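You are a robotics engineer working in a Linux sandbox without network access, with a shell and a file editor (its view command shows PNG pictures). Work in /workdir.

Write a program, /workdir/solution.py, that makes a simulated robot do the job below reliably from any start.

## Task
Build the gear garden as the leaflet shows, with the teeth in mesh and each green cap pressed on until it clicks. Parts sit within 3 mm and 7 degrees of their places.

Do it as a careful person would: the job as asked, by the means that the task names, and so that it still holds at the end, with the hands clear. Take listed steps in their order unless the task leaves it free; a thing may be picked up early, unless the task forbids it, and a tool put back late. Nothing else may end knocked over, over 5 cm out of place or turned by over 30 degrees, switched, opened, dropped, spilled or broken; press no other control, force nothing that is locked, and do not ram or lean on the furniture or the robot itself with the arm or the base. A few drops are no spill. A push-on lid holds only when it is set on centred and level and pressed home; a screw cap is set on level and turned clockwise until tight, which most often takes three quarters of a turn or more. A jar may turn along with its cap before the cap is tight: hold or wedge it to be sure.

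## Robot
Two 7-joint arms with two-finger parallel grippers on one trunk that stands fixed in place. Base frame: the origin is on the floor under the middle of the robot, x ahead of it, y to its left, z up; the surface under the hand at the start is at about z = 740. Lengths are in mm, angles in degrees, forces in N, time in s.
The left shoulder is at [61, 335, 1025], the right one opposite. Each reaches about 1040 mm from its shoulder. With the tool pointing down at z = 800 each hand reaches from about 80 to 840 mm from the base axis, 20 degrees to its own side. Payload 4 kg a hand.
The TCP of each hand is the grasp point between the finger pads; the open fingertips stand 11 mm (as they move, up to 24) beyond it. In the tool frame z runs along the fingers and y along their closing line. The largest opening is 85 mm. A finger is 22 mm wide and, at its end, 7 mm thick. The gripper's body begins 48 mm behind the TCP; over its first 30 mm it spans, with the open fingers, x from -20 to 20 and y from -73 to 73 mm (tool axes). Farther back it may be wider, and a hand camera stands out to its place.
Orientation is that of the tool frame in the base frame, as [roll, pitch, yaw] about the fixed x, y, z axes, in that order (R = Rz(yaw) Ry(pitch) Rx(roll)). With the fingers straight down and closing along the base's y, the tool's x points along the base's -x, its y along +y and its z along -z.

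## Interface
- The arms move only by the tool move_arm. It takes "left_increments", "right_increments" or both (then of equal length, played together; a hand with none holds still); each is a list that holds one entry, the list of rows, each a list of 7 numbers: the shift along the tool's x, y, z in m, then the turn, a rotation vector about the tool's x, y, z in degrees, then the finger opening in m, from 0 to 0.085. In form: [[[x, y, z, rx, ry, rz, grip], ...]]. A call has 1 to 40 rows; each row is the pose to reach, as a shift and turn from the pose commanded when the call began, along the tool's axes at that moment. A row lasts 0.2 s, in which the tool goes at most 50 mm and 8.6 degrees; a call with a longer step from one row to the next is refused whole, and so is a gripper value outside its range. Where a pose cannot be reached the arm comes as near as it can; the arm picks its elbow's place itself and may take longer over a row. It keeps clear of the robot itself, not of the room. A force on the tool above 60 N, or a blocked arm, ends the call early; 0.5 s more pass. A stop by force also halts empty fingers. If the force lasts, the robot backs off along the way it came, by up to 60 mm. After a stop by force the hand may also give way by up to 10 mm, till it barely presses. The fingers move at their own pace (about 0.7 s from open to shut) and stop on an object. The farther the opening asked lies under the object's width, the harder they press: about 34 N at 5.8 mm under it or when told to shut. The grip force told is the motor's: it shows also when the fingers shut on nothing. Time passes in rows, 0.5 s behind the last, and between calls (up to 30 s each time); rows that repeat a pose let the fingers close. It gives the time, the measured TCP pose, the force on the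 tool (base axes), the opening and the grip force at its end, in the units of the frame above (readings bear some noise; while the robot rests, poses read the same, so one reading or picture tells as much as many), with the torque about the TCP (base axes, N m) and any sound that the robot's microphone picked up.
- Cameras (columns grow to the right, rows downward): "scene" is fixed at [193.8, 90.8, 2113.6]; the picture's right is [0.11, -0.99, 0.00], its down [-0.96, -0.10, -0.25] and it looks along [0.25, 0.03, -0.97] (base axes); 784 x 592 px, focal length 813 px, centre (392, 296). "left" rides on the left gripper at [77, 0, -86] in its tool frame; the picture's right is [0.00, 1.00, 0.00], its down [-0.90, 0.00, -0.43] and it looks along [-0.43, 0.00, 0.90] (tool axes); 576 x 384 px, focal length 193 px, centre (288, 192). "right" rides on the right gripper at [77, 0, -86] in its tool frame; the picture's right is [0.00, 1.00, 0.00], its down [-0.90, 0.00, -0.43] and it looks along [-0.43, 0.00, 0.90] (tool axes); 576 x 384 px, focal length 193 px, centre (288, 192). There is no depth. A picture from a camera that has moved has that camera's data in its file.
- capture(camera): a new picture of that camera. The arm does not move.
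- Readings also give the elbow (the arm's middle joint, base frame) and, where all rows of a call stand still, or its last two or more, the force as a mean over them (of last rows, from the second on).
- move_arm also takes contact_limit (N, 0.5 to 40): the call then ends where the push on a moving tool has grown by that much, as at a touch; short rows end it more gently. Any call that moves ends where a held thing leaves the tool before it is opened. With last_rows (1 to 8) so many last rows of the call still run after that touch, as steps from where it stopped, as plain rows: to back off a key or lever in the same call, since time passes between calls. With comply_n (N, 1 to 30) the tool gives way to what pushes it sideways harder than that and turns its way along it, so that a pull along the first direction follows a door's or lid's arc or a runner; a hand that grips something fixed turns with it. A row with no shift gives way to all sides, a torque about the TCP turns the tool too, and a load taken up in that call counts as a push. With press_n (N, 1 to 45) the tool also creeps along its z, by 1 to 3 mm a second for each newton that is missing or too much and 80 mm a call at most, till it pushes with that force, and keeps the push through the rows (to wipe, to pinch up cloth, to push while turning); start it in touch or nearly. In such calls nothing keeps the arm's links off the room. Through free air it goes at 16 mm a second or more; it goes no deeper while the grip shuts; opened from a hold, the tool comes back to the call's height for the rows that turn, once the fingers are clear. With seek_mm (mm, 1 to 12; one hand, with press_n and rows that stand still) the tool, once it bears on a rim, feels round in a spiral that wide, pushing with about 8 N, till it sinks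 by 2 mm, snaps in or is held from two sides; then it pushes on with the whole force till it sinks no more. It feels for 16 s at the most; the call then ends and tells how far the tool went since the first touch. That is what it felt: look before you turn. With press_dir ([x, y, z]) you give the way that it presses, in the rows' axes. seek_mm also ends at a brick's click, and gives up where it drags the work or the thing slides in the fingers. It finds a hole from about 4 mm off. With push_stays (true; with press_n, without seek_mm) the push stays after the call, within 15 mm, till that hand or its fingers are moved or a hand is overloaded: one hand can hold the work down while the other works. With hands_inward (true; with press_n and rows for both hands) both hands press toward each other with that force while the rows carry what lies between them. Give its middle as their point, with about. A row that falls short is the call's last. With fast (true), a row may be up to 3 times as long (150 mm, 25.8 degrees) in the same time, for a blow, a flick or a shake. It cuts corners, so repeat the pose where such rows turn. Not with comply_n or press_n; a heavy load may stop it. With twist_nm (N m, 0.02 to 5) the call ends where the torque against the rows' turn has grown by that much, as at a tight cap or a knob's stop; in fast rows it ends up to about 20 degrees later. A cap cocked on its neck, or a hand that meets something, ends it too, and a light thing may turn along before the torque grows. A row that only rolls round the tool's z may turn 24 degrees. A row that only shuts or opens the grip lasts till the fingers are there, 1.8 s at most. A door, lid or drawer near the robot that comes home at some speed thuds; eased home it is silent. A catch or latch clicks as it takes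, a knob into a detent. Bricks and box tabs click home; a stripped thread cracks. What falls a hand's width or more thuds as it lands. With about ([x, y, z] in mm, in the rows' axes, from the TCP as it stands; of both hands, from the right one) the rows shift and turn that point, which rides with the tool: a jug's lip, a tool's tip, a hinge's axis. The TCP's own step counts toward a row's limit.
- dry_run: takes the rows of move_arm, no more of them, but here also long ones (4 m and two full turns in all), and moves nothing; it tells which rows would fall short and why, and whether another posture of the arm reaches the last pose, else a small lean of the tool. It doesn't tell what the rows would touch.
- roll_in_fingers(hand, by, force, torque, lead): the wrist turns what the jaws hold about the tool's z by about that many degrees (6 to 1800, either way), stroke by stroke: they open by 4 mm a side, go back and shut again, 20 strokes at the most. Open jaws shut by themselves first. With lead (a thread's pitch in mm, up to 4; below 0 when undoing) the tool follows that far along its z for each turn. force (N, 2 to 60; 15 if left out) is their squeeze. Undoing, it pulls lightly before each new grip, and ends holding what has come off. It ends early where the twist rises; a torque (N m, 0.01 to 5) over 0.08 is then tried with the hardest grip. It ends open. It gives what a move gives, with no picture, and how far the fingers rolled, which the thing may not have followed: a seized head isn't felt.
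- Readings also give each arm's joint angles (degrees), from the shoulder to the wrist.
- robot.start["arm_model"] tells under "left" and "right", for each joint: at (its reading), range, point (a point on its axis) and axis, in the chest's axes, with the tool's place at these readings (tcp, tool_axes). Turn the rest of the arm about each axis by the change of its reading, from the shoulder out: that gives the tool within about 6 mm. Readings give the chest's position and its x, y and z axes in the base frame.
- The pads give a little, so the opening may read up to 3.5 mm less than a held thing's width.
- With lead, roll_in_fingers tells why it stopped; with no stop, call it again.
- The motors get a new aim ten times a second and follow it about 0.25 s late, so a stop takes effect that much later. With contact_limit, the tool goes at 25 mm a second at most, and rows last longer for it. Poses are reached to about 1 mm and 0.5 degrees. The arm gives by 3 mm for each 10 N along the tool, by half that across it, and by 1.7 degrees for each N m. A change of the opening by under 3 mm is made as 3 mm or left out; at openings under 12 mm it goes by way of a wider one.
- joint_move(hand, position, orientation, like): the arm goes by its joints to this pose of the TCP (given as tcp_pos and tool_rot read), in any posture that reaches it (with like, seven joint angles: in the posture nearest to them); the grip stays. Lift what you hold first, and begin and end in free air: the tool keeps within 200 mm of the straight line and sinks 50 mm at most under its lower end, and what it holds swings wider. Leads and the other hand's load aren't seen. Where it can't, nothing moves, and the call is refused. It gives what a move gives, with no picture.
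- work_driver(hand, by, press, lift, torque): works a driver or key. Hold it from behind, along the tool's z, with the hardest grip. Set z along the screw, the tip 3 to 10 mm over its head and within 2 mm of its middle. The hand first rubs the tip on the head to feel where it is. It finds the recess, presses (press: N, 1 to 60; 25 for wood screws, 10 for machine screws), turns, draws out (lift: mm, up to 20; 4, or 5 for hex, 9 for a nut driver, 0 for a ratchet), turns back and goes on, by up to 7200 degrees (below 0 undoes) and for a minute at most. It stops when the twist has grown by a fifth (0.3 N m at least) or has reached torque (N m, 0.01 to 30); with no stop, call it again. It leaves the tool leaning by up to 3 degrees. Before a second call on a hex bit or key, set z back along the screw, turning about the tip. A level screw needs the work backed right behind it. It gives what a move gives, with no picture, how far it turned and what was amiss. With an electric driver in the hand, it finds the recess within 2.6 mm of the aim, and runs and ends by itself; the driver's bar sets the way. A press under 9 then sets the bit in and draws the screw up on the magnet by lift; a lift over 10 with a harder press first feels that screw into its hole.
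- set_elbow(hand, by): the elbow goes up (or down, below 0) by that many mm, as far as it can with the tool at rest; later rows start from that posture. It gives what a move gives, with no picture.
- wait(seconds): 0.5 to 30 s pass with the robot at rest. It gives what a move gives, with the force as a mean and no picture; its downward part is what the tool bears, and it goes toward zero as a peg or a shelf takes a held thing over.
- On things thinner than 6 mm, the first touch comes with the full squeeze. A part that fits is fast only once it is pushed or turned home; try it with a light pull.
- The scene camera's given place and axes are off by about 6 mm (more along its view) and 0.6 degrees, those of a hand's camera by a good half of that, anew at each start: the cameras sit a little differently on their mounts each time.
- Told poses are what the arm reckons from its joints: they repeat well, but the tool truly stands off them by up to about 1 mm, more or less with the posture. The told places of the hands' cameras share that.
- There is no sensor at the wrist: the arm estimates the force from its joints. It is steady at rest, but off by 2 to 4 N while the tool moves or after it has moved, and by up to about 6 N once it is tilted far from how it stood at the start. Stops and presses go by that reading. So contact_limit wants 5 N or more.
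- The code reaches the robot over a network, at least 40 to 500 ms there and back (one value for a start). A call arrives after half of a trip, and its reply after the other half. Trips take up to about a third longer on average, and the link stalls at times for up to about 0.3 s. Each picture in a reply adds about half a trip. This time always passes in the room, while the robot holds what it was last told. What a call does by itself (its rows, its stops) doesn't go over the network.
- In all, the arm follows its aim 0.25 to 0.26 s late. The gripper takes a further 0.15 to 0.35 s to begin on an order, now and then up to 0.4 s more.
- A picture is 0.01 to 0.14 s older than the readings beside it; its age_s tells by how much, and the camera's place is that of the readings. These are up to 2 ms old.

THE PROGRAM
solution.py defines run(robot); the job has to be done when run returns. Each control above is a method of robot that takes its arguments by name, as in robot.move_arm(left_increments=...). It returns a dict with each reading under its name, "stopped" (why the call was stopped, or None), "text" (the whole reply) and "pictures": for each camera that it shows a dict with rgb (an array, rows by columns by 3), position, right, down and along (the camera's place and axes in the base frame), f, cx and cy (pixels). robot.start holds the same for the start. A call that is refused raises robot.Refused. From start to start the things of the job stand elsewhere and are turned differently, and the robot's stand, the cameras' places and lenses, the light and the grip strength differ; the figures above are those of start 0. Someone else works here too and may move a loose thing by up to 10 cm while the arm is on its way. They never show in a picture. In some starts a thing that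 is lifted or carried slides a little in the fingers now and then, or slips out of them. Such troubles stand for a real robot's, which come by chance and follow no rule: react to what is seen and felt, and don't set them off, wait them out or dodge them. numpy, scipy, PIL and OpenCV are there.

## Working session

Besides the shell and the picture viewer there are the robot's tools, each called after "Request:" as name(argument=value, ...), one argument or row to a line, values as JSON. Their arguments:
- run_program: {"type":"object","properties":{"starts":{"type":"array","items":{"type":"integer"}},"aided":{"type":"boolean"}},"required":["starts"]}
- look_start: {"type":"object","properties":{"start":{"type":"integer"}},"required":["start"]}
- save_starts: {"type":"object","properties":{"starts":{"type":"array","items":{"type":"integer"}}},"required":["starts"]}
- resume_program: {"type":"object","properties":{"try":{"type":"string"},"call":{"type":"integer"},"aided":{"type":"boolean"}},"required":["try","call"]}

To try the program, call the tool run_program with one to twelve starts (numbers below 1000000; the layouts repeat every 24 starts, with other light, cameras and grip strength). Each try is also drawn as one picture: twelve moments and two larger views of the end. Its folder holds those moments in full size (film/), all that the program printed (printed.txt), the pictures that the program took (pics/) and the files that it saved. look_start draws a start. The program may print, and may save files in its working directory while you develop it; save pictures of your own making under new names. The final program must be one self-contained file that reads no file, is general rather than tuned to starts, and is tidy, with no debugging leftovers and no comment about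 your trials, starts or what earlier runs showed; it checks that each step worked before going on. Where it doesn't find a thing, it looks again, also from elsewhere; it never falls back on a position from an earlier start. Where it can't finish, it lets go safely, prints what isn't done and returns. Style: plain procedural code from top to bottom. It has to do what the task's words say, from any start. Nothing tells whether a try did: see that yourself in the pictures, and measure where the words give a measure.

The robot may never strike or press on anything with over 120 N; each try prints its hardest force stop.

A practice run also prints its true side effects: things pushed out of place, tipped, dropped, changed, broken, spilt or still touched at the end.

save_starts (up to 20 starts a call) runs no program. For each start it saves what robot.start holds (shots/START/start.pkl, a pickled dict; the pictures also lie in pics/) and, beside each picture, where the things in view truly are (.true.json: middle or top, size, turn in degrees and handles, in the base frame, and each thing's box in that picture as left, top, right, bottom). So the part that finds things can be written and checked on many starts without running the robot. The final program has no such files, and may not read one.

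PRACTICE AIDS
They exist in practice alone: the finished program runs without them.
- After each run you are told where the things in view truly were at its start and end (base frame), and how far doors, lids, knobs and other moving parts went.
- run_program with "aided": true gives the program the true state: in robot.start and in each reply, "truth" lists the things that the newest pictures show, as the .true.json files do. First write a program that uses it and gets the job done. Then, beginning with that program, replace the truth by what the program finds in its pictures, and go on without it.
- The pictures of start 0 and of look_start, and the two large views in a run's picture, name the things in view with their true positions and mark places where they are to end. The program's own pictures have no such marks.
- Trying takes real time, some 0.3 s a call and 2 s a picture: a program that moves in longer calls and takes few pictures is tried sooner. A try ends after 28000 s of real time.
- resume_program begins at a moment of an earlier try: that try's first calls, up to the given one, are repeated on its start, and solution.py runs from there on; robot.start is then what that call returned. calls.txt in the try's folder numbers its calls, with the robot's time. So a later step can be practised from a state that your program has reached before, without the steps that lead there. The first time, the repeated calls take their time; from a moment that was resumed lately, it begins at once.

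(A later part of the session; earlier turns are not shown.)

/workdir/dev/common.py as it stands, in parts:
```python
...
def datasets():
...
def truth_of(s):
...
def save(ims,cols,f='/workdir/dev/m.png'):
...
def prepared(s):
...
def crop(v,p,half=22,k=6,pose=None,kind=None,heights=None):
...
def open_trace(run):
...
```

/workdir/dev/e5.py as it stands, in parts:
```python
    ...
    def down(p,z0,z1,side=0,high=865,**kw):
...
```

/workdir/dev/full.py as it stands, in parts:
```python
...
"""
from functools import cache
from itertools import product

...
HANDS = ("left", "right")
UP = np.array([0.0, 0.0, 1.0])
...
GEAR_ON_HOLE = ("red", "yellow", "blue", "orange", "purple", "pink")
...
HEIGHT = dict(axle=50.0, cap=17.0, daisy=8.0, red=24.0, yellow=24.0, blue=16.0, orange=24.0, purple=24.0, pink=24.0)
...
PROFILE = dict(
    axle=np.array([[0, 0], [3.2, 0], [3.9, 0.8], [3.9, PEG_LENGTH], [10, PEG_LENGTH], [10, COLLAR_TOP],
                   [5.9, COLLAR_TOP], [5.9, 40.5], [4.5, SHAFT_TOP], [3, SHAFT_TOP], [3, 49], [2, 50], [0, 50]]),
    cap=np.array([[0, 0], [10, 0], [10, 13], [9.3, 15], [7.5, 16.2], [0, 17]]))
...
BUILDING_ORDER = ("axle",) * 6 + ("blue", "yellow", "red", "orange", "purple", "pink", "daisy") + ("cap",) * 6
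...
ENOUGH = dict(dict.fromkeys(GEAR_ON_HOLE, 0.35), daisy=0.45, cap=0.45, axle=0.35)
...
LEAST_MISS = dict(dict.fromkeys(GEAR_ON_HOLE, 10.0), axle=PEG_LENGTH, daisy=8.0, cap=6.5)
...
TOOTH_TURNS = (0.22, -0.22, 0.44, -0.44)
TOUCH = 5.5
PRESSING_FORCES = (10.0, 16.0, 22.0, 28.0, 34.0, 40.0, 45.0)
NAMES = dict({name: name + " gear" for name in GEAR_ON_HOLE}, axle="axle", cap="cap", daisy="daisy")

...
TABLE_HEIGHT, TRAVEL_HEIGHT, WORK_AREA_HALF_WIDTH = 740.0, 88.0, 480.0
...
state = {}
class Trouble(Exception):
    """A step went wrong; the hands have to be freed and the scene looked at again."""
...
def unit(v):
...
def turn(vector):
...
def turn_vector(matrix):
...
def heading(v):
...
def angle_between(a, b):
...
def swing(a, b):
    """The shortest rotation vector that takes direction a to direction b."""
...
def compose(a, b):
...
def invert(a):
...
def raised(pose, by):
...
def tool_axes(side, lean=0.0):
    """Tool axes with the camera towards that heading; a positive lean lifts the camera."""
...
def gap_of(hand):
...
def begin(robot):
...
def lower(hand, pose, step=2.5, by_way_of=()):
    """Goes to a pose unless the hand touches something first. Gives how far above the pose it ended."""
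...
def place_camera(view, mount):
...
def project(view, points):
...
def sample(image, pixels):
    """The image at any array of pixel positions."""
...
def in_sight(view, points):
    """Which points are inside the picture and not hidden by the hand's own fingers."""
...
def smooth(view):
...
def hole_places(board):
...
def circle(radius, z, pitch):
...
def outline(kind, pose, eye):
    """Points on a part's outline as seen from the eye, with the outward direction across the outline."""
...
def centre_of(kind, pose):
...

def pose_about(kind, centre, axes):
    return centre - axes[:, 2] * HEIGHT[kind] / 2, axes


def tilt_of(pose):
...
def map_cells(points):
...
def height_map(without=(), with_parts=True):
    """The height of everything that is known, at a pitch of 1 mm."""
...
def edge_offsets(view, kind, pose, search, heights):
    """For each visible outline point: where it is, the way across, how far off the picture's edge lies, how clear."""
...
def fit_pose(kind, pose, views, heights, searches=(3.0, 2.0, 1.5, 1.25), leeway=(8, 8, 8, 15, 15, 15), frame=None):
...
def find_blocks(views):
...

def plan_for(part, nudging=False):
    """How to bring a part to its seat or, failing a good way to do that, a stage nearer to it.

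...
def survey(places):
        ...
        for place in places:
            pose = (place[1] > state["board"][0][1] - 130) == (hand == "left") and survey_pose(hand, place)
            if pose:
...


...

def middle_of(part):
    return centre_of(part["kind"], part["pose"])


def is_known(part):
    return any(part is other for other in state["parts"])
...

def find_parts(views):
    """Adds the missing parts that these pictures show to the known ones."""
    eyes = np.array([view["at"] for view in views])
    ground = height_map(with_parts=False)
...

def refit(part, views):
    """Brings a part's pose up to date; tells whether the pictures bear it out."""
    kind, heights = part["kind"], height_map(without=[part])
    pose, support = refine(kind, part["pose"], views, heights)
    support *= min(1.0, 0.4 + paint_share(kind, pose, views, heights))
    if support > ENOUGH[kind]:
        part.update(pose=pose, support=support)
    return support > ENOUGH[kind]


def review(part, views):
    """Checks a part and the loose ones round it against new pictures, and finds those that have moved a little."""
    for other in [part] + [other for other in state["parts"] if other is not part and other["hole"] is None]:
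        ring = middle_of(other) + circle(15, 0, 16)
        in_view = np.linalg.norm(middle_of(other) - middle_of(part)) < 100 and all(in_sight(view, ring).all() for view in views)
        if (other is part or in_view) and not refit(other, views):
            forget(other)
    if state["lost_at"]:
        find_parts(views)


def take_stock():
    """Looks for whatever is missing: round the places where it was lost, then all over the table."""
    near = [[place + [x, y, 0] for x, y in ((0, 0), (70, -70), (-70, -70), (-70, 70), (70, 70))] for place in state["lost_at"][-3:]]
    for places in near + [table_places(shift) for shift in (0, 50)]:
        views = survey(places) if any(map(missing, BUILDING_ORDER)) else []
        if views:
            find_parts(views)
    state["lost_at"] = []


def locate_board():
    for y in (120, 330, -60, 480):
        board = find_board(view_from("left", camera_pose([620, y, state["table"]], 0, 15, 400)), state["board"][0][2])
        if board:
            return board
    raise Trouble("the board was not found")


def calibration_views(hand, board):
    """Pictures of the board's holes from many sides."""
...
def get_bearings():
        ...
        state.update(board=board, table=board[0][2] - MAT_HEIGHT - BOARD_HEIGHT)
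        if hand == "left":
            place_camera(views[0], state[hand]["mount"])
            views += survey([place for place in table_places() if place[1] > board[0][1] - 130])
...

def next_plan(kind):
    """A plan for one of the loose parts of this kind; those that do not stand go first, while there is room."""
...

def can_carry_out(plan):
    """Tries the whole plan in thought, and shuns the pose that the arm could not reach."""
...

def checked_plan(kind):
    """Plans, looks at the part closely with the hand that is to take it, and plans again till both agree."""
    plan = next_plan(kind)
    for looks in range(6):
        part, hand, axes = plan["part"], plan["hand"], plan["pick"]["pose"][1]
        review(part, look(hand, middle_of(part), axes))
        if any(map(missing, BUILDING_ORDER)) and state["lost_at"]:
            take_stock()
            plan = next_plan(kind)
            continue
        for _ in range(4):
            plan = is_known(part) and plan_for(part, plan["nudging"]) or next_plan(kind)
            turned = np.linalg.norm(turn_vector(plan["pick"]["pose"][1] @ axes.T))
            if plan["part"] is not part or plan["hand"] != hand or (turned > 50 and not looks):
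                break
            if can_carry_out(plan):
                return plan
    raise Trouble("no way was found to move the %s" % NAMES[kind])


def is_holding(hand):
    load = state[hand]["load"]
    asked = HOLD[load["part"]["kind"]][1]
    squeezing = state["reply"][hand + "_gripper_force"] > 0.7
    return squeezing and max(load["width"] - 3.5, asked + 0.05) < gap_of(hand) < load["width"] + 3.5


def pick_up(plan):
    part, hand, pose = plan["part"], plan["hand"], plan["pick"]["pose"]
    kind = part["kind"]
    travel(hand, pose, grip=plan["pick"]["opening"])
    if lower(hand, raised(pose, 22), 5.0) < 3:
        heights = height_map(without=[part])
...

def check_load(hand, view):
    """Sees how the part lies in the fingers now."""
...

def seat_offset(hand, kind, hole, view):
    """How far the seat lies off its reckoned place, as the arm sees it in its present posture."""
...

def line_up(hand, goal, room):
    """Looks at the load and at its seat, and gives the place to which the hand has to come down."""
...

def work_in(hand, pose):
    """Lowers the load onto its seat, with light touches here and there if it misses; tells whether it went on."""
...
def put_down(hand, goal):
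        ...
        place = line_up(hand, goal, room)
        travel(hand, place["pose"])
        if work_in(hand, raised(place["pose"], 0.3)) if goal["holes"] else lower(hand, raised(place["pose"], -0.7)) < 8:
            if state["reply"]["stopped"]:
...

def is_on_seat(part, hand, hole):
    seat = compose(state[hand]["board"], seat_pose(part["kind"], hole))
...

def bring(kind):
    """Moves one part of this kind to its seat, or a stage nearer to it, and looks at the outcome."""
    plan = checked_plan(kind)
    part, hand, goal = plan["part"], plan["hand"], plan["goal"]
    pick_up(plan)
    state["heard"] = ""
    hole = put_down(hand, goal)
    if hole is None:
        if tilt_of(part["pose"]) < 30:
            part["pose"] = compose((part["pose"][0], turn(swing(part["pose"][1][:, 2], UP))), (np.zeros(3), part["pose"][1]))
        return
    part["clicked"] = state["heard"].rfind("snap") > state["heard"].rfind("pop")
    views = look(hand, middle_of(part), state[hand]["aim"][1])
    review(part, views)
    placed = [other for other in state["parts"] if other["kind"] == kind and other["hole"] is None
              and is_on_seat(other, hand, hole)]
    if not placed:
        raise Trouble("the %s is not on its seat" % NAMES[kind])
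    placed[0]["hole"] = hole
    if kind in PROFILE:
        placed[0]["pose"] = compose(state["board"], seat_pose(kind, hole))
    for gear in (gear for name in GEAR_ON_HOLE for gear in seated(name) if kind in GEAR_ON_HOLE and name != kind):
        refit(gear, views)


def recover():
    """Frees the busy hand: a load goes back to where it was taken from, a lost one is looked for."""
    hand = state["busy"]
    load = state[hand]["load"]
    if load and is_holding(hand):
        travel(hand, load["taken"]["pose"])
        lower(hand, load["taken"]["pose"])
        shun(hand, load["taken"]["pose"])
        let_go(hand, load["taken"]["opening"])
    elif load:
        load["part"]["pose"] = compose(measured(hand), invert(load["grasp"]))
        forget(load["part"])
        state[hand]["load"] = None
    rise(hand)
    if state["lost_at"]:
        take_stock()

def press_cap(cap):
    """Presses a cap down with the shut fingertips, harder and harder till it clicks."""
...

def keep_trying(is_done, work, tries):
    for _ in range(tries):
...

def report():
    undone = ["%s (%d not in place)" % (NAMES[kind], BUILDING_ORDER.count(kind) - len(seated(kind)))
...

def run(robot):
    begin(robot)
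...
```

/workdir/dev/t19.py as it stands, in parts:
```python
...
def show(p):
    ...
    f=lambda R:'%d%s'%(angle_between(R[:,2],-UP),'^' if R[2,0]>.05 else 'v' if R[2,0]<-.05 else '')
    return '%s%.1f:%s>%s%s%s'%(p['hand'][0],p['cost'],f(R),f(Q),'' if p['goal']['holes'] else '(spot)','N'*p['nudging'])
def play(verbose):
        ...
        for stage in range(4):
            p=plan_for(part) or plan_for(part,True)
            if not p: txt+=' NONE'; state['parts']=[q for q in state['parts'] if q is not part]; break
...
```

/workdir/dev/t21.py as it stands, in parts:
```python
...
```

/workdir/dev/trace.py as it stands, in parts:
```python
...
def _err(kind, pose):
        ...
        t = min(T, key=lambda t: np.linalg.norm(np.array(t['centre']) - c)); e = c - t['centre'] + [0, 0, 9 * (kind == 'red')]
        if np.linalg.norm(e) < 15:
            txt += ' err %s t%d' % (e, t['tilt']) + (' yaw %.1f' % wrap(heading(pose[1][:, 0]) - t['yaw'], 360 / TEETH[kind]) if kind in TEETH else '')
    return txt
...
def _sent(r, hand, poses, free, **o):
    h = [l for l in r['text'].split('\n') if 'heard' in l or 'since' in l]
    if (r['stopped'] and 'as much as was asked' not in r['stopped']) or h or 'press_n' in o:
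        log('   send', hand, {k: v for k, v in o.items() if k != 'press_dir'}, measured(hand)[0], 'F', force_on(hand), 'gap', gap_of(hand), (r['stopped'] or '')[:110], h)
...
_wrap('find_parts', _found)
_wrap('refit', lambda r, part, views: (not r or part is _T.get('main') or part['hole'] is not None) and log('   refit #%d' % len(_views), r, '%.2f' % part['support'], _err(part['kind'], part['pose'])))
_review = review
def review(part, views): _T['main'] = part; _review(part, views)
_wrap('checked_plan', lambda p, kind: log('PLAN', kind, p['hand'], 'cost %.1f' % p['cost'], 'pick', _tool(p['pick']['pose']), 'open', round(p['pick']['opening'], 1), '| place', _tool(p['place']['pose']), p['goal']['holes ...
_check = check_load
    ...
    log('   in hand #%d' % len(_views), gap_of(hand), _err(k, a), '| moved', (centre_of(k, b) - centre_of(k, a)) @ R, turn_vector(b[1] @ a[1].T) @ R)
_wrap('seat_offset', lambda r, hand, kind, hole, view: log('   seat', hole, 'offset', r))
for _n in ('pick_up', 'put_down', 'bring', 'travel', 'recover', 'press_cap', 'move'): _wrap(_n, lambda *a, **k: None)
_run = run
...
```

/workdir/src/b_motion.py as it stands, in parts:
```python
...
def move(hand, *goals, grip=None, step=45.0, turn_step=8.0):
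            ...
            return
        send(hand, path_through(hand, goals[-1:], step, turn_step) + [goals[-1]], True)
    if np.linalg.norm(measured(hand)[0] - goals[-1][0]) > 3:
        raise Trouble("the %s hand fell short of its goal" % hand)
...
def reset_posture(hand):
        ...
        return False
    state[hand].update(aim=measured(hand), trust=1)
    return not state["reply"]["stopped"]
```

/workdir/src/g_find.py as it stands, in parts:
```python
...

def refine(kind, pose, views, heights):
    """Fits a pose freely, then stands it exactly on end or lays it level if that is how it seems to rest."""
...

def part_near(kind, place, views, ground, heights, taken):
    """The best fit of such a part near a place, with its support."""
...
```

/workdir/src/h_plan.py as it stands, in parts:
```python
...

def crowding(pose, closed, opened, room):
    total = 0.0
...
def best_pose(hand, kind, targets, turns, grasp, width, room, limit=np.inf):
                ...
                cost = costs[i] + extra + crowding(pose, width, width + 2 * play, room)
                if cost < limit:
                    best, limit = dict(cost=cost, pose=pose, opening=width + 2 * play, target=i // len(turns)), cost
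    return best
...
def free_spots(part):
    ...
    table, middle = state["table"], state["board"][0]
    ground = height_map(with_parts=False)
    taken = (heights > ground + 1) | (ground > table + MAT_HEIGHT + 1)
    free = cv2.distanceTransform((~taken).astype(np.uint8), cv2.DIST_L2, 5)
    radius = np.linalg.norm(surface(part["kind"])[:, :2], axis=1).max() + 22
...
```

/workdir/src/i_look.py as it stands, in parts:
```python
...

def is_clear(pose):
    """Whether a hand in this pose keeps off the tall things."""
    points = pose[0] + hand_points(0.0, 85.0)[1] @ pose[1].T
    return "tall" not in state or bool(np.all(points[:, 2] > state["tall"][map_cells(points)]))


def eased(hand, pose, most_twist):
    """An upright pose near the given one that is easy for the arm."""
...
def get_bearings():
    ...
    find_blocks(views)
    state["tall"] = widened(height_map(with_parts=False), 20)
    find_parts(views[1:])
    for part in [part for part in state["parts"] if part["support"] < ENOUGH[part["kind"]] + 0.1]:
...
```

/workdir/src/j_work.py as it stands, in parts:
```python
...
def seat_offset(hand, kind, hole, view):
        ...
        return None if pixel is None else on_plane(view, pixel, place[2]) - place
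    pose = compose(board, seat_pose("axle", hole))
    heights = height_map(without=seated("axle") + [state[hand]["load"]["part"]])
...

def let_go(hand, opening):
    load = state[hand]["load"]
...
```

Request:
resume_program(
  try="018_start0",
  call=274,
)

```text
start 0: the program ran to its end; ended at 377 s after 0 calls; force stops 0; side effects: none; picture: runs/019_start0/film.png
truly, at the start (base frame, mm): wooden axle middle [415.0, -84.0, 748.0], turned 11.0 degrees; red gear middle [631.0, 475.0, 770.0], turned -90.0 degrees; wooden axle middle [441.0, -70.0, 748.0], turned 175.0 degrees; yellow gear middle [638.0, 364.0, 761.0], turned 35.0 degrees; wooden axle middle [525.0, -5.0, 774.0], turned 16.0 degrees; blue gear middle [464.0, 420.0, 756.0], turned 54.0 degrees; wooden axle middle [704.0, -128.0, 774.0], turned -110.0 degrees; orange gear middle [366.0, 160.0, 752.0], turned -141.0 degrees; wooden axle middle [485.0, -193.0, 774.0], turned 83.0 degrees; purple gear middle [763.0, 398.0, 761.0], turned 103.0 degrees; wooden axle middle [628.0, -105.0, 757.0], turned 54.0 degrees; pink gear middle [773.0, 232.0, 761.0], turned -117.0 degrees; daisy disc middle [763.0, -95.0, 765.0], turned -90.0 degrees; axle cap middle [713.0, 37.0, 757.0], turned -146.0 degrees; axle cap middle [690.0, -59.0, 757.0], turned -36.0 degrees; axle cap middle [750.0, 53.0, 757.0], turned -85.0 degrees
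truly, at the end (base frame, mm): wooden axle middle [616.0, 111.0, 783.0], turned -44.0 degrees; red gear middle [631.0, 475.0, 770.0], turned -90.0 degrees; wooden axle middle [608.0, 193.0, 783.0], turned 94.0 degrees; yellow gear middle [638.0, 364.0, 761.0], turned 35.0 degrees; wooden axle middle [525.0, -5.0, 774.0], turned 16.0 degrees; blue gear middle [464.0, 420.0, 756.0], turned 54.0 degrees; wooden axle middle [590.0, 62.0, 783.0], turned -89.0 degrees; orange gear middle [366.0, 160.0, 752.0], turned -141.0 degrees; wooden axle middle [585.0, 268.0, 783.0], turned 87.0 degrees; purple gear middle [763.0, 398.0, 761.0], turned 103.0 degrees; wooden axle middle [624.0, 236.0, 783.0], turned -90.0 degrees; pink gear middle [773.0, 232.0, 761.0], turned -117.0 degrees; daisy disc middle [763.0, -95.0, 765.0], turned -90.0 degrees; axle cap middle [713.0, 37.0, 757.0], turned -146.0 degrees; axle cap middle [690.0, -59.0, 757.0], turned -36.0 degrees; axle cap middle [750.0, 53.0, 757.0], turned -85.0 degrees
time: 376.6
left_tcp_pos: [465.6, -40.8, 849.7]
left_tool_rot: [-179.9, 0.1, -2.7]
left_force: [1.1, -1.6, -1.3]
left_mean force: [1.03, -1.75, -1.17]
left_ft_torque: [0.41, 0.28, -0.07]
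left_finger_gap: 85.1
left_gripper_force: 0.0
left_joint angles: [38.8, 43.4, -6.2, 80.0, 5.0, 57.0, -43.4]
left_elbow: [288.1, 152.9, 1330.9]
right_tcp_pos: [456.7, -354.6, 999.3]
right_tool_rot: [179.9, 0.1, 0.1]
right_force: [-0.1, 1.0, -1.1]
right_mean force: [-0.1, 0.97, -1.12]
right_ft_torque: [-0.04, -0.31, 0.4]
right_finger_gap: 84.8
right_gripper_force: 0.1
right_joint angles: [4.0, 14.8, 9.8, 98.3, -2.6, 67.2, 6.6]
right_elbow: [167.8, -328.1, 1431.0]
left joints allow a turn about the tool's z of: [260.0, -170.0]
chest position: [-0.1, 0.0, 1024.7]
chest axes: [[1.0, 0.0, 0.0], [0.0, 1.0, 0.0], [0.0, 0.0, 1.0]]
```

```bash
cd /workdir/dev && cat > t25.py <<'E'
from common import *
ims=[]
for s in (4,9,23):
    d=prepared(s); find_blocks(d['over']+d['survey']); state['parts']=[]
    import full; full.missing=lambda k: (6-sum(p['kind']==k for p in state['parts'])) if k=='cap' else 0
    find_parts(d['survey'])
    for p in state['parts']:
        c=middle_of(p); v=best_views(d['survey'],c)[0]; ims.append(crop(v,c,16,5)); print(s,c,round(tilt_of(p['pose'])),round(p['support'],2))
save(ims,6)
print(sorted({(s,t['tilt']) for s in range(24) for t in truth_of(s) if 'cap' in t['name'] and t['tilt']>5}))
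E
rm -f m.png; python t25.py
```

```text
4 [ 648.85 -176.51  757.65] 0 0.73
4 [656.11 -79.41 757.57] 0 0.71
4 [ 716.85 -224.36  747.97] 180 0.71
4 [ 479.94 -193.3   757.34] 0 0.69
4 [666.12 -35.35 757.46] 0 0.68
4 [ 480.07 -138.34  757.34] 0 0.64Traceback (most recent call last):
  File "/workdir/dev/t25.py", line 4, in <module>
    d=prepared(s); find_blocks(d['over']+d['survey']); state['parts']=[]
  File "/workdir/dev/common.py", line 27, in prepared
    f=datasets()[s]; d=open_data(f); c=f.replace('data.pkl','cal.pkl')
      ~~~~~~~~~~^^^
KeyError: 9
```

View /workdir/dev/m.png

```text
The path /workdir/dev/m.png does not exist. Please provide a valid path.
```

```bash
cd /workdir/dev && python -c "
from common import *
print(datasets().keys())"; sed -i 's/for s in (4,9,23)/for s in (4,23,19)/' t25.py; rm -f m.png; python t25.py
```

```text
dict_keys([10, 19, 23, 4])
4 [ 648.85 -176.51  757.65] 0 0.73
4 [656.11 -79.41 757.57] 0 0.71
4 [ 716.85 -224.36  747.97] 180 0.71
4 [ 479.94 -193.3   757.34] 0 0.69
4 [666.12 -35.35 757.46] 0 0.68
4 [ 480.07 -138.34  757.34] 0 0.64
23 [766.45   0.23 754.41] 0 0.8
23 [ 732.65 -162.1   753.47] 180 0.79
23 [387.74  -4.77 747.51] 0 0.79
23 [766.88 165.09 757.71] 0 0.77
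23 [692.   -32.86 756.01] 0 0.75
23 [767.77 102.39 757.79] 0 0.65
19 [741.33  68.79 757.05] 0 0.79
19 [ 699.65 -108.11  757.22] 0 0.75
19 [645.64 -70.21 757.48] 0 0.72
19 [ 646.62 -196.06  757.47] 0 0.7
19 [ 455.81 -240.73  749.94] 90 0.65
19 [ 631.32 -256.44  750.16] 90 0.61
[(3, 88), (7, 88), (10, 90), (18, 90), (19, 88)]
```

View /workdir/dev/m.png

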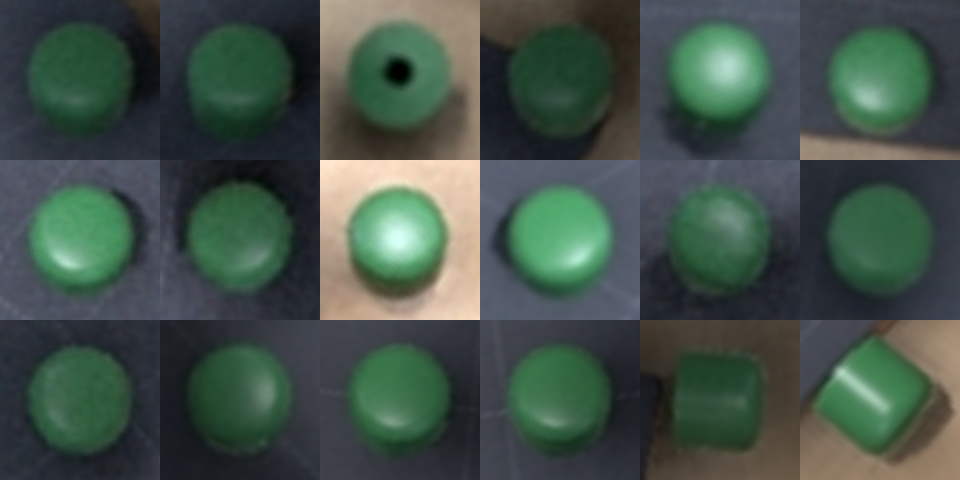

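```bash
cd /workdir && python - <<'E'
def sub(f,a,b):
    s=open(f).read(); assert s.count(a)==1,(f,a,s.count(a)); open(f,'w').write(s.replace(a,b))
def between(f,a,b,new):
    s=open(f).read(); i=s.index(a); j=s.index(b,i) if b else len(s); open(f,'w').write(s[:i]+new+s[j:])
between('src/g_find.py','def refine(','def part_near(','''def socket_votes(pose, views):
    """Above zero if the pictures show a cap's dark socket in the end that is taken for its foot, below zero if not."""
    votes = []
    for view, (level_of_end, sign) in product(views, ((0.0, 1), (HEIGHT["cap"], -1))):
        middle, ring = (pose[0] + circle(radius, level_of_end, 1.5) @ pose[1].T for radius in (1.2, 6.5))
        if sign * unit(middle[0] - view["at"]) @ pose[1][:, 2] > 0.4 and in_sight(view, ring).all():
            inner, outer = (sample(smooth(view), project(view, points))[:, 1] for points in (middle, ring))
            votes.append(sign if inner.min() < 0.62 * np.percentile(outer, 30) else -sign)
    return sum(votes) / max(len(votes), 1)


def settle(kind, pose, views, heights):
    """Fits a pose freely, then stands it exactly on end or lays it level if that is how it seems to rest."""
    pose, support = fit_pose(kind, pose, views, heights)
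    for tilt in (0, 90, 180) if kind == "cap" else (0,):
        if abs(tilt_of(pose) - tilt) < dict(axle=5, cap=20).get(kind, 3):
            axis = turn(UP * heading(pose[1][:, 2])) @ turn([0, tilt, 0]) @ UP
            axes = turn(swing(pose[1][:, 2], axis)) @ pose[1]
            pose, support = fit_pose(kind, pose_about(kind, centre_of(kind, pose), axes), views, heights,
                                     (1.5, 1.25), (3, 3, 3, 1e-3, 1e-3, 10))
    return pose, support


def refine(kind, pose, views, heights):
    """The best fit near a pose, with the red gear's knob and a cap's socket the right way round."""
    pose, support = settle(kind, pose, views, heights)
    if kind == "cap":
        flipped = settle(kind, pose_about(kind, centre_of(kind, pose), pose[1] @ turn([180, 0, 0])), views, heights)
        return max((pose, support), flipped, key=lambda fit: fit[1] + 0.2 * socket_votes(fit[0], views))
    return knob_forward(pose, views) if kind == "red" else pose, support


''')
sub('src/b_motion.py','''            return
        send(hand, path_through(hand, goals[-1:]''','''            return
        state[hand].update(aim=measured(hand), trust=0)
        send(hand, path_through(hand, goals[-1:]''')
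sub('src/b_motion.py','state[hand].update(aim=measured(hand), trust=1)','state[hand].update(aim=measured(hand), trust=0)')
sub('src/i_look.py','''    state["tall"] = widened(height_map(with_parts=False), 20)
''','''    ground = height_map(with_parts=False)
    state["tall"] = widened(ground * (ground > state["table"] + TRAVEL_HEIGHT), 20)
''')
between('src/i_look.py','def is_clear(pose)','def eased(','')
sub('src/h_plan.py','def crowding(pose,','''def is_clear(pose):
    """Whether a hand in this pose keeps well off the tall things."""
    points = pose[0] + hand_points(0.0, 85.0)[1] @ pose[1].T
    return "tall" not in state or bool(np.all(points[:, 2] > state["tall"][map_cells(points)]))


def crowding(pose,''')
sub('src/h_plan.py','                if cost < limit:\n                    best, limit','                if cost < limit and is_clear(pose):\n                    best, limit')
between('src/j_work.py','    pose = compose(board, seat_pose("axle", hole))','def let_go(','''    below = "axle" if kind in GEAR_ON_HOLE else GEAR_ON_HOLE[hole]
    part = next(part for part in seated(below) if part["hole"] == hole)
    pose = compose(board, seat_pose(below, hole))[0], turn(UP * heading(part["pose"][1][:, 0]))
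    heights = height_map(without=[part, state[hand]["load"]["part"]])
    seen, support = fit_pose(below, pose, [view], heights, leeway=(2, 2, 0.01, 0.01, 0.01, 4))
    return seen[0] - pose[0] if support > ENOUGH[below] else None


''')
E
cd dev; rm -f m.png; python t25.py | head -18; cat > t26.py <<'E'
from common import *
for run in ('018_start6','018_start0'):
  V=open_trace(run)
  for i,v in enumerate(V):
    if v and v['load'] and v['by']=='check_load':
        k=v['load']['kind']; pose=compose(v['tool'],invert(v['load']['grasp'])); R=v['tool'][1]
        f,s=fit_pose(k,pose,[v],None,(3,2,1.5,1.25),(1.5,.3,1.5,.5,4,4),R)
        print(i,k,'%.2f'%s,end=' | ')
        if k in('cap','daisy'):
            state['parts']=v['parts']; part=min([p for p in v['parts'] if p['kind']==k and p['hole'] is None],key=lambda p:1)
            state[v['hand']]['load']=dict(part=part); hole=dict(zip((119,125,131,137,143,149,161),(2,5,4,3,2,1,0)))[i]
            print('seat',hole,seat_offset(v['hand'],k,hole,v))
E
python t26.py
```

```text
4 [ 648.85 -176.51  757.66] 0 0.73
4 [656.11 -79.4  757.55] 0 0.72
4 [ 716.81 -224.31  747.99] 180 0.71
4 [ 479.94 -193.3   757.34] 0 0.69
4 [666.12 -35.35 757.46] 0 0.68
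4 [ 480.07 -138.34  757.34] 0 0.64
23 [766.45   0.23 754.41] 0 0.8
23 [ 732.66 -162.1   756.6 ] 0 0.79
23 [387.73  -4.76 747.51] 0 0.79
23 [766.88 165.09 757.71] 0 0.77
23 [692.   -32.88 756.03] 0 0.75
23 [767.77 102.39 757.79] 0 0.65
19 [741.34  68.79 757.05] 0 0.79
19 [ 699.64 -108.11  757.23] 0 0.76
19 [645.63 -70.21 757.48] 0 0.72
19 [ 646.61 -196.06  757.46] 0 0.71
19 [ 631.32 -256.44  750.16] 90 0.61
19 [ 456.59 -240.57  749.51] 90 0.59
41 axle 0.76 | 47 axle 0.70 | 53 axle 0.57 | 59 axle 0.69 | 65 axle 0.43 | 73 axle 0.72 | 79 blue 0.67 | 89 yellow 0.66 | 95 red 0.60 | 101 orange 0.61 | 107 purple 0.54 | 113 pink 0.48 | 119 daisy 0.72 | seat 2 [ 0.32  0.07 -0.  ]
125 cap 0.72 | seat 5 [ 0.1  0.4 -0. ]
131 cap 0.77 | seat 4 [-0.51 -0.25 -0.  ]
137 cap 0.74 | seat 3 [-0.12 -0.02 -0.  ]
143 cap 0.87 | seat 2 [ 0.07  0.08 -0.  ]
149 cap 0.84 | seat 1 [-0.26  0.03 -0.  ]
161 cap 0.77 | seat 0 [ 0.93 -0.42 -0.  ]
45 axle 0.58 | 49 axle 0.86 | 55 axle 0.75 | 61 axle 0.68 | 67 axle 0.70 | 73 axle 0.68 | 
```

```bash
cd /workdir && python - <<'E'
def sub(f,a,b):
    s=open(f).read(); assert s.count(a)==1,(f,a,s.count(a)); open(f,'w').write(s.replace(a,b))
def between(f,a,b,new):
    s=open(f).read(); i=s.index(a); j=s.index(b,i) if b else len(s); open(f,'w').write(s[:i]+new+s[j:])
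between('src/h_plan.py','def plan_for(',None,'''def loose_neighbours(part, within):
    """The other loose parts near a part, the nearest first."""
    others = [other for other in state["parts"] if other is not part and other["hole"] is None]
    others = [other for other in others if np.linalg.norm(middle_of(other) - middle_of(part)) < within]
    return sorted(others, key=lambda other: np.linalg.norm(middle_of(other) - middle_of(part)))


def plan_for(part, manner):
    """How to bring a part to its seat or, failing a good way to do that, a stage nearer to it.

    "nudging" lets the fingers push aside the loose axles and caps next to it; "clearing" only takes it out of the way."""
    kind, picks, direct = part["kind"], {}, None
    beside = [other for other in loose_neighbours(part, 50) if manner == "nudging" and other["kind"] in PROFILE]
    room = room_without([part] + beside)
    if manner != "clearing" and (kind != "cap" or tilt_of(part["pose"]) < 30):
        direct = best_plan(kind, part["pose"], seat_goal(kind), room, picks)
    plan = direct if direct and direct["cost"] < 13 else plan_by_stages(part, room, picks) or direct
    return plan and dict(plan, part=part, manner=manner)


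''')
between('src/i_look.py','def middle_of(','def is_known(','')
sub('src/e_shapes.py','def pose_about(','''def middle_of(part):
    return centre_of(part["kind"], part["pose"])


def pose_about(''')
between('src/i_look.py','def refit(','def take_stock(','''def refit(part, views):
    """Brings a part's pose up to date; tells whether the pictures bear it out."""
    kind = part["kind"]
    heights = height_map(without=[part] + seated("axle") * (kind != "axle"))
    pose, support = refine(kind, part["pose"], views, heights)
    support *= min(1.0, 0.4 + paint_share(kind, pose, views, heights))
    if support > ENOUGH[kind]:
        part.update(pose=pose, support=support)
    return support > ENOUGH[kind]


def is_on_seat(part, hole):
    off = middle_of(part) - centre_of(part["kind"], compose(state["board"], seat_pose(part["kind"], hole)))
    return np.linalg.norm(off[:2]) < 3.0 and abs(off[2]) < 2.8 and tilt_of(part["pose"]) < 7


def note_seated():
    """Counts the loose parts that are seen on an open seat as seated."""
    for part in [part for part in state["parts"] if part["hole"] is None]:
        part["hole"] = next((hole for hole in seat_goal(part["kind"])["holes"] if is_on_seat(part, hole)), None)
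        if part["hole"] is not None and part["kind"] in PROFILE:
            part["pose"] = compose(state["board"], seat_pose(part["kind"], part["hole"]))


def review(part, views):
    """Checks a part and the loose ones round it against new pictures, and finds those that have moved a little."""
    for other in [part] + loose_neighbours(part, 100):
        ring = middle_of(other) + circle(15, 0, 16)
        if (other is part or all(in_sight(view, ring).all() for view in views)) and not refit(other, views):
            forget(other)
    if state["lost_at"]:
        find_parts(views)
    note_seated()


def hand_near(place):
    return "left" if place[1] > state["board"][0][1] - 130 else "right"


def look_again(part):
    if is_known(part):
        review(part, look(hand_near(middle_of(part)), middle_of(part), tool_axes(0)))


def inspect_board():
    """Looks at all that has been built; what is no longer on its seat counts as lost."""
    for hole, place in enumerate(hole_places(state["board"])):
        doubtful = [part for part in state["parts"] if part["hole"] == hole]
        doubtful = [part for part in doubtful if part["kind"] != "axle"] or doubtful
        for side in (0, 70, -70):
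            views = look("left", place + 25 * UP, tool_axes(side)) if doubtful else []
            for part, seen in [(part, dict(part)) for part in doubtful]:
                state["parts"] = [seen if other is part else other for other in state["parts"]]
                doubtful = [other for other in doubtful if other is not part]
                if not (refit(seen, views) and is_on_seat(seen, hole)):
                    seen["pose"] = part["pose"]
                    doubtful.append(seen)
        for part in doubtful:
            forget(part)


''')
between('src/i_look.py','def inspect_board(','def take_stock(','''def still_seated(part, views):
    pose = part["pose"]
    if refit(part, views) and is_on_seat(part, part["hole"]):
        return True
    part["pose"] = pose
    return False


def inspect_board():
    """Looks at all that has been built; what is no longer on its seat counts as lost."""
    for hole, place in enumerate(hole_places(state["board"])):
        doubtful = [part for part in state["parts"] if part["hole"] == hole]
        doubtful = [part for part in doubtful if part["kind"] != "axle"] or doubtful
        for side in (0, 70, -70):
            if doubtful:
                views = look("left", place + 25 * UP, tool_axes(side))
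                doubtful = [part for part in doubtful if not still_seated(part, views)]
        for part in doubtful:
            forget(part)


''')
sub('src/i_look.py','''            find_parts(views)
    state["lost_at"] = []''','''            find_parts(views)
    state["lost_at"] = []
    note_seated()''')
sub('src/i_look.py','''            pose = (place[1] > state["board"][0][1] - 130) == (hand == "left") and survey_pose(hand, place)''','''            pose = hand_near(place) == hand and survey_pose(hand, place)''')
between('src/i_look.py','        if hand == "left":\n            place_camera',None,'''        views += survey([place for place in table_places() if hand_near(place) == hand])
    place_camera(views[0], state["left"]["mount"])
    find_blocks(views)
    ground = height_map(with_parts=False)
    state["tall"] = widened(ground * (ground > state["table"] + TRAVEL_HEIGHT), 20)
    find_parts(views[1:])
    for part in [part for part in state["parts"] if part["support"] < ENOUGH[part["kind"]] + 0.1]:
        look_again(part)
    take_stock()


''')
J='src/j_work.py'
between(J,'def next_plan(','def can_carry_out(','''def loose(kind):
    return [part for part in state["parts"] if part["kind"] == kind and part["hole"] is None]


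def next_plan(kind):
    """A plan for one of the loose parts of this kind, or for one in their way; toppled ones go first, while there is room."""
    parts = sorted(loose(kind), key=lambda part: (tilt_of(part["pose"]) < 30, middle_of(part)[1]))
    options = [(part, manner) for manner in ("plain", "nudging") for part in parts]
    options += [(other, "clearing") for part in parts for other in loose_neighbours(part, 80)]
    return next(filter(None, (plan_for(part, manner) for part, manner in options)), None)


''')
between(J,'def checked_plan(','def is_holding(','''def checked_plan(kind):
    """Plans, looks at the part closely with the hand that is to take it, and plans again till both agree.

    Gives None if the look shows that a part of this kind is on its seat already."""
    count, plan = len(seated(kind)), next_plan(kind)
    for looks in range(6):
        if not plan:
            break
        part, hand, axes = plan["part"], plan["hand"], plan["pick"]["pose"][1]
        review(part, look(hand, middle_of(part), axes))
        searched = any(map(missing, BUILDING_ORDER)) and bool(state["lost_at"])
        if searched:
            take_stock()
        if len(seated(kind)) > count:
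            return None
        for _ in range(4):
            plan = is_known(part) and plan_for(part, plan["manner"]) or next_plan(kind)
            if searched or not plan or plan["part"] is not part or plan["hand"] != hand:
                break
            if not looks and np.linalg.norm(turn_vector(plan["pick"]["pose"][1] @ axes.T)) > 50:
                break
            if can_carry_out(plan):
                return plan
    for part in loose(kind):
        look_again(part)
    take_stock()
    for hand in HANDS:
        state[hand]["shunned"] = []
    raise Trouble("no way was found to fetch the %s" % NAMES[kind])


''')
between(J,'def check_load(','def seat_offset(','''def check_load(hand, view, least=0.0):
    """Sees how the part lies in the fingers; tells whether its foot has shifted by more than the least that counts."""
    load, axes = state[hand]["load"], view["tool"][1]
    kind = load["part"]["kind"]
    if not is_holding(hand):
        raise Trouble("the %s hand has lost its load" % hand)
    expected = compose(view["tool"], invert(load["grasp"]))
    fits = [fit_pose(kind, expected, [view], None, leeway=(1.5, 0.3, 1.5, 0.5, 4, 4), frame=axes)]
    for x, z, pivot in product((0, -4, 4), (0, 4, 8, -4), (0, -14, 14)):
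        slid = pose_about(kind, centre_of(kind, expected) + axes @ [x, 0, z], turn(pivot * axes[:, 1]) @ expected[1])
        pose, support = fit_pose(kind, slid, [view], None, leeway=(4, 0.3, 4, 0.5, 10, 4), frame=axes)
        fits.append((pose, support - 0.12))
    pose, support = max(fits, key=lambda fit: fit[1])
    shifted = support > 0.8 * ENOUGH[kind] and np.linalg.norm(pose[0] - expected[0]) > least
    if shifted:
        load["grasp"] = compose(invert(pose), view["tool"])
    return shifted


''')
between(J,'def line_up(','def work_in(','''def place_for_load(hand, goal, room):
    load = state[hand]["load"]
    place = best_place(hand, load["part"]["kind"], goal, load["grasp"], load["width"], room)
    if not place:
        raise Trouble("there is no way to set the %s down" % NAMES[load["part"]["kind"]])
    return place


def line_up(hand, goal, room):
    """Looks at the load and at its seat, takes it over the seat and gives the place to which the hand has to come down."""
    kind, place = state[hand]["load"]["part"]["kind"], place_for_load(hand, goal, room)
    hole = goal["holes"] and goal["holes"][place["target"]]
    goal = dict(goal, poses=[goal["poses"][place["target"]]])
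    target = compose(state[hand]["board"], goal["poses"][0])[0]
    options = viewpoints(hand, target + UP * LEAST_MISS[kind], place["pose"][1]) if goal["holes"] else []
    view = view_from(hand, min(options, default=[place["pose"]],
                               key=lambda option: angle_between(option[1], UP) + np.linalg.norm(option[0][0] - target) / 8)[0])
    check_load(hand, view)
    offset = seat_offset(hand, kind, hole, view) if options else None
    for _ in range(4):
        place = place_for_load(hand, goal, room)
        pose = place["pose"] if offset is None else (place["pose"][0] + offset, place["pose"][1])
        if not check_load(hand, view_from(hand, pose), 1.0):
            break
    return dict(place, hole=hole, pose=pose)


''')
sub(J,'''        travel(hand, place["pose"])
        if work_in''','''        if work_in''')
between(J,'def is_on_seat(','def press_cap(','''def bring(kind):
    """Moves one part of this kind to its seat, or a stage nearer to it, and looks at the outcome."""
    plan = checked_plan(kind)
    if not plan:
        return
    part, hand, count = plan["part"], plan["hand"], len(seated(kind))
    pick_up(plan)
    state["heard"] = ""
    if put_down(hand, plan["goal"]) is None:
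        if tilt_of(part["pose"]) < 30:
            part["pose"] = part["pose"][0], turn(swing(part["pose"][1][:, 2], UP)) @ part["pose"][1]
        return
    part["clicked"] = state["heard"].rfind("snap") > state["heard"].rfind("pop")
    views = look(hand, middle_of(part), state[hand]["aim"][1])
    review(part, views)
    if len(seated(kind)) == count:
        raise Trouble("the %s is not on its seat" % NAMES[kind])
    for gear in (gear for name in GEAR_ON_HOLE for gear in seated(name) if kind in GEAR_ON_HOLE and name != kind):
        still_seated(gear, views)


def recover():
    """Frees the busy hand: a load goes back to where it was taken from, a lost one is looked for."""
    hand = state["busy"]
    load = state[hand]["load"]
    if load and is_holding(hand):
        travel(hand, load["taken"]["pose"])
        lower(hand, load["taken"]["pose"])
        shun(hand, load["taken"]["pose"])
        let_go(hand, load["taken"]["opening"])
    elif load:
        load["part"]["pose"] = compose(measured(hand), invert(load["grasp"]))
        forget(load["part"])
        state[hand]["load"] = None
    park(hand)
    if state["lost_at"]:
        take_stock()
    if load:
        inspect_board()


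''')
between(J,'def keep_trying(','def report(','''def attempt(work, *arguments):
    """Does a step; if it goes wrong, gets the hands free and the scene known again."""
    try:
        return work(*arguments)
    except (Trouble, state["robot"].Refused) as trouble:
        print("Setback:", trouble)
    for _ in range(3):
        try:
            return recover()
        except (Trouble, state["robot"].Refused) as trouble:
            print("Setback:", trouble)
    raise Trouble("the hands could not be freed")


def next_kind():
    """The first kind of part, in the leaflet's order, that is not all in place."""
    return next((kind for kind in BUILDING_ORDER if len(seated(kind)) < BUILDING_ORDER.count(kind)), None)


def build():
    """Places the parts and presses the caps home, then looks it all over and makes good what is amiss."""
    tries = Counter()
    for _ in range(3):
        while kind := next_kind():
            tries[kind, len(seated(kind))] += 1
            if tries[kind, len(seated(kind))] > MOST_TRIES:
                break
            attempt(bring, kind)
        for cap in 2 * sorted(seated("cap"), key=lambda cap: -cap["hole"]):
            if not cap["clicked"]:
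                attempt(press_cap, cap)
        if next_kind():
            return
        attempt(inspect_board)
        attempt(take_stock)
        if not next_kind() and all(cap["clicked"] for cap in seated("cap")):
            return


''')
between(J,'def run(robot)',None,'''def clear_hands():
    """Sets down whatever is still held, right where the hand is, and takes the hand away."""
    hand = state["busy"]
    if state[hand]["load"] and is_holding(hand):
        lower(hand, raised(state[hand]["aim"], state["table"] - load_points(hand, state[hand]["aim"])[:, 2].min()))
        let_go(hand, state[hand]["load"]["width"] + 10)
    state[hand]["load"] = None
    park(hand)


def run(robot):
    begin(robot)
    for stage in (get_bearings, build):
        try:
            stage()
        except (Trouble, robot.Refused) as trouble:
            print("Giving up:", trouble)
            break
    try:
        clear_hands()
    except (Trouble, robot.Refused) as trouble:
        print("The hand could not be parked:", trouble)
    report()
''')
sub('src/a_head.py','from functools import cache\n','from collections import Counter\nfrom functools import cache\n')
sub('src/a_head.py','TOUCH = 5.5\n','TOUCH = 5.5\nMOST_TRIES = 10\n')
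T='dev/trace.py'
sub(T,"lambda p, kind: log('PLAN'","lambda p, kind: p and log('PLAN'")
sub(T,"'nudge' * p['nudging']","p['manner'].replace('plain', '')")
between(T,'def check_load(hand, view)',"_wrap('seat_offset'",'''def check_load(hand, view, least=0.0):
    _views[-1]['by'] = 'check_load'
    l = state[hand]['load']; k = l['part']['kind']; a = compose(view['tool'], invert(l['grasp'])); r = _check(hand, view, least); b = compose(view['tool'], invert(l['grasp'])); R = view['tool'][1]
    if r or not least or np.abs(_T.get('e', 0) * (_err(k, a) > '')).max() > 2.2: log('   in hand #%d' % len(_views), gap_of(hand), _err(k, b), '| moved', (centre_of(k, b) - centre_of(k, a)) @ R, turn_vector(b[1] @ a[1].T) @ R, 'AGAIN' * (least > 0))
    return r
''')
sub(T,"        if np.linalg.norm(e) < 15:\n","        _T['e'] = e * (np.linalg.norm(e) < 15)\n        if np.linalg.norm(e) < 15:\n")
sub(T,"np.abs(_T.get('e', 0) * (_err(k, a) > '')).max() > 2.2","_err(k, a) and np.abs(_T.get('e', 0)).max() > 2.2")
sub(T,"(not r or part is _T.get('main') or part['hole'] is not None)","(not r or part is _T.get('main') or part['hole'] is not None and part['support'] < .5)")
sub(T,"for _n in ('pick_up'","_wrap('forget', lambda r, part: log('   forget', _err(part['kind'], part['pose']), part['hole']))\n_wrap('inspect_board', lambda r: log('inspected'))\nfor _n in ('pick_up'")
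sub(T,"or h or 'press_n' in o:","or h:")
sub('dev/t19.py',"plan_for(part) or plan_for(part,True)","plan_for(part,'plain') or plan_for(part,'nudging')")
sub('dev/t19.py',"'N'*p['nudging']","'N'*(p['manner']=='nudging')")
E
./mk.sh dev/trace.py; python -m pyflakes solution.py 2>/dev/null | head; cd dev; python t21.py | tail -1
cat > t26.py <<'E'
from common import *
import full
full.is_holding=lambda h: True
for run in sys.argv[1:]:
  V=open_trace(run)
  for i,v in enumerate(V):
    if v and v['load'] and v['by']=='check_load':
        k=v['load']['kind']; a=compose(v['tool'],invert(v['load']['grasp'])); R=v['tool'][1]
        state[v['hand']]['load']=l=dict(v['load'],part=dict(kind=k)); t0=time.time()
        r=check_load(v['hand'],v); b=compose(v['tool'],invert(l['grasp']))
        d=(centre_of(k,b)-centre_of(k,a))@R; w=turn_vector(b[1]@a[1].T)@R
        if not r or np.linalg.norm(d)>1.2 or np.linalg.norm(w)>3: print(run,i,k,r,d,w,'%.1fs'%(time.time()-t0))
E
python t26.py 018_start6 018_start0 016_start6 016_start0
```

```text
axl l1.6:0>0@3 | blu[t18] l7.9:6^>14v@2 | yel l2.6:0>0@1 | red l2.2:0>0@0 | ora l3.1:0>0@3 | pur l3.3:5v>4v@4 | pin l5.0:10v>9v@5 | dai r7.0:15^>14^@2 | cap[t89] r10.2:19v>54^(spot) r2.0:0>0@5 | cap r4.4:19^>19^@3 | cap r2.8:4^>4^@4 | cap l3.8:9^>9^@1 | cap l4.5:19^>19^@2 | cap l3.0:4^>4^@0
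018_start6 65 axle True [-2.37 -0.01  5.25] [-0.01  1.67  0.01] 0.1s
018_start6 79 blue True [-1.54 -0.08 -2.74] [-0.02 -0.69 -0.07] 0.1s
018_start6 125 cap True [ 0.32 -0.01 -0.33] [ -0.   -12.01  -0.  ] 0.1s
016_start6 65 axle True [-4.   -0.03  7.11] [0.   2.49 0.  ] 0.1s
016_start6 143 daisy False [0. 0. 0.] [0. 0. 0.] 0.1s
016_start0 73 axle True [-3.76  0.03  3.83] [ 0.02 -4.45  0.09] 0.1s
```

```bash
cd /workdir/dev && cat > t27.py <<'E'
from common import *
ims=[]
for run,ids in (('018_start6',(65,79,125,41)),('016_start0',(73,))):
  V=open_trace(run)
  for i in ids:
    v=V[i]; k=v['load']['kind']; a=compose(v['tool'],invert(v['load']['grasp'])); R=v['tool'][1]
    fits=[fit_pose(k,a,[v],None,leeway=(1.5,.3,1.5,.5,4,4),frame=R)]
    for x,z,p in product((0,-4,4),(0,4,8,-4),(0,-14,14)):
        fits.append(fit_pose(k,pose_about(k,centre_of(k,a)+R@[x,0,z],turn(p*R[:,1])@a[1]),[v],None,leeway=(4,.3,4,.5,10,4),frame=R))
    b=max(fits[1:],key=lambda f:f[1])
    for f in (fits[0],b):
        e=edge_offsets(v,k,f[0],1.25,None); print(i,k,'%.2f'%f[1],len(e[0]),len(outline(k,f[0],v['at'])[0]),(centre_of(k,f[0])-centre_of(k,a))@R)
        ims.append(crop(v,centre_of(k,a),32,4,f[0],k))
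save(ims[::2]+ims[1::2],5)
E
rm -f m.png; python t27.py
```

```text
65 axle 0.43 27 70 [ 0.41 -0.    0.24]
65 axle 0.64 27 70 [-2.37 -0.01  5.25]
79 blue 0.67 125 144 [-1.54 -0.08 -2.74]
79 blue 0.72 124 144 [ 0.5  -0.08 -5.01]
125 cap 0.72 26 52 [-0.64 -0.    0.57]
125 cap 0.90 26 52 [ 0.32 -0.01 -0.33]
41 axle 0.76 22 71 [-0.11 -0.01  0.09]
41 axle 0.82 21 68 [-4.92 -0.01  4.33]
73 axle 0.64 26 72 [0.41 0.   0.4 ]
73 axle 0.77 21 66 [-3.76  0.03  3.83]
```

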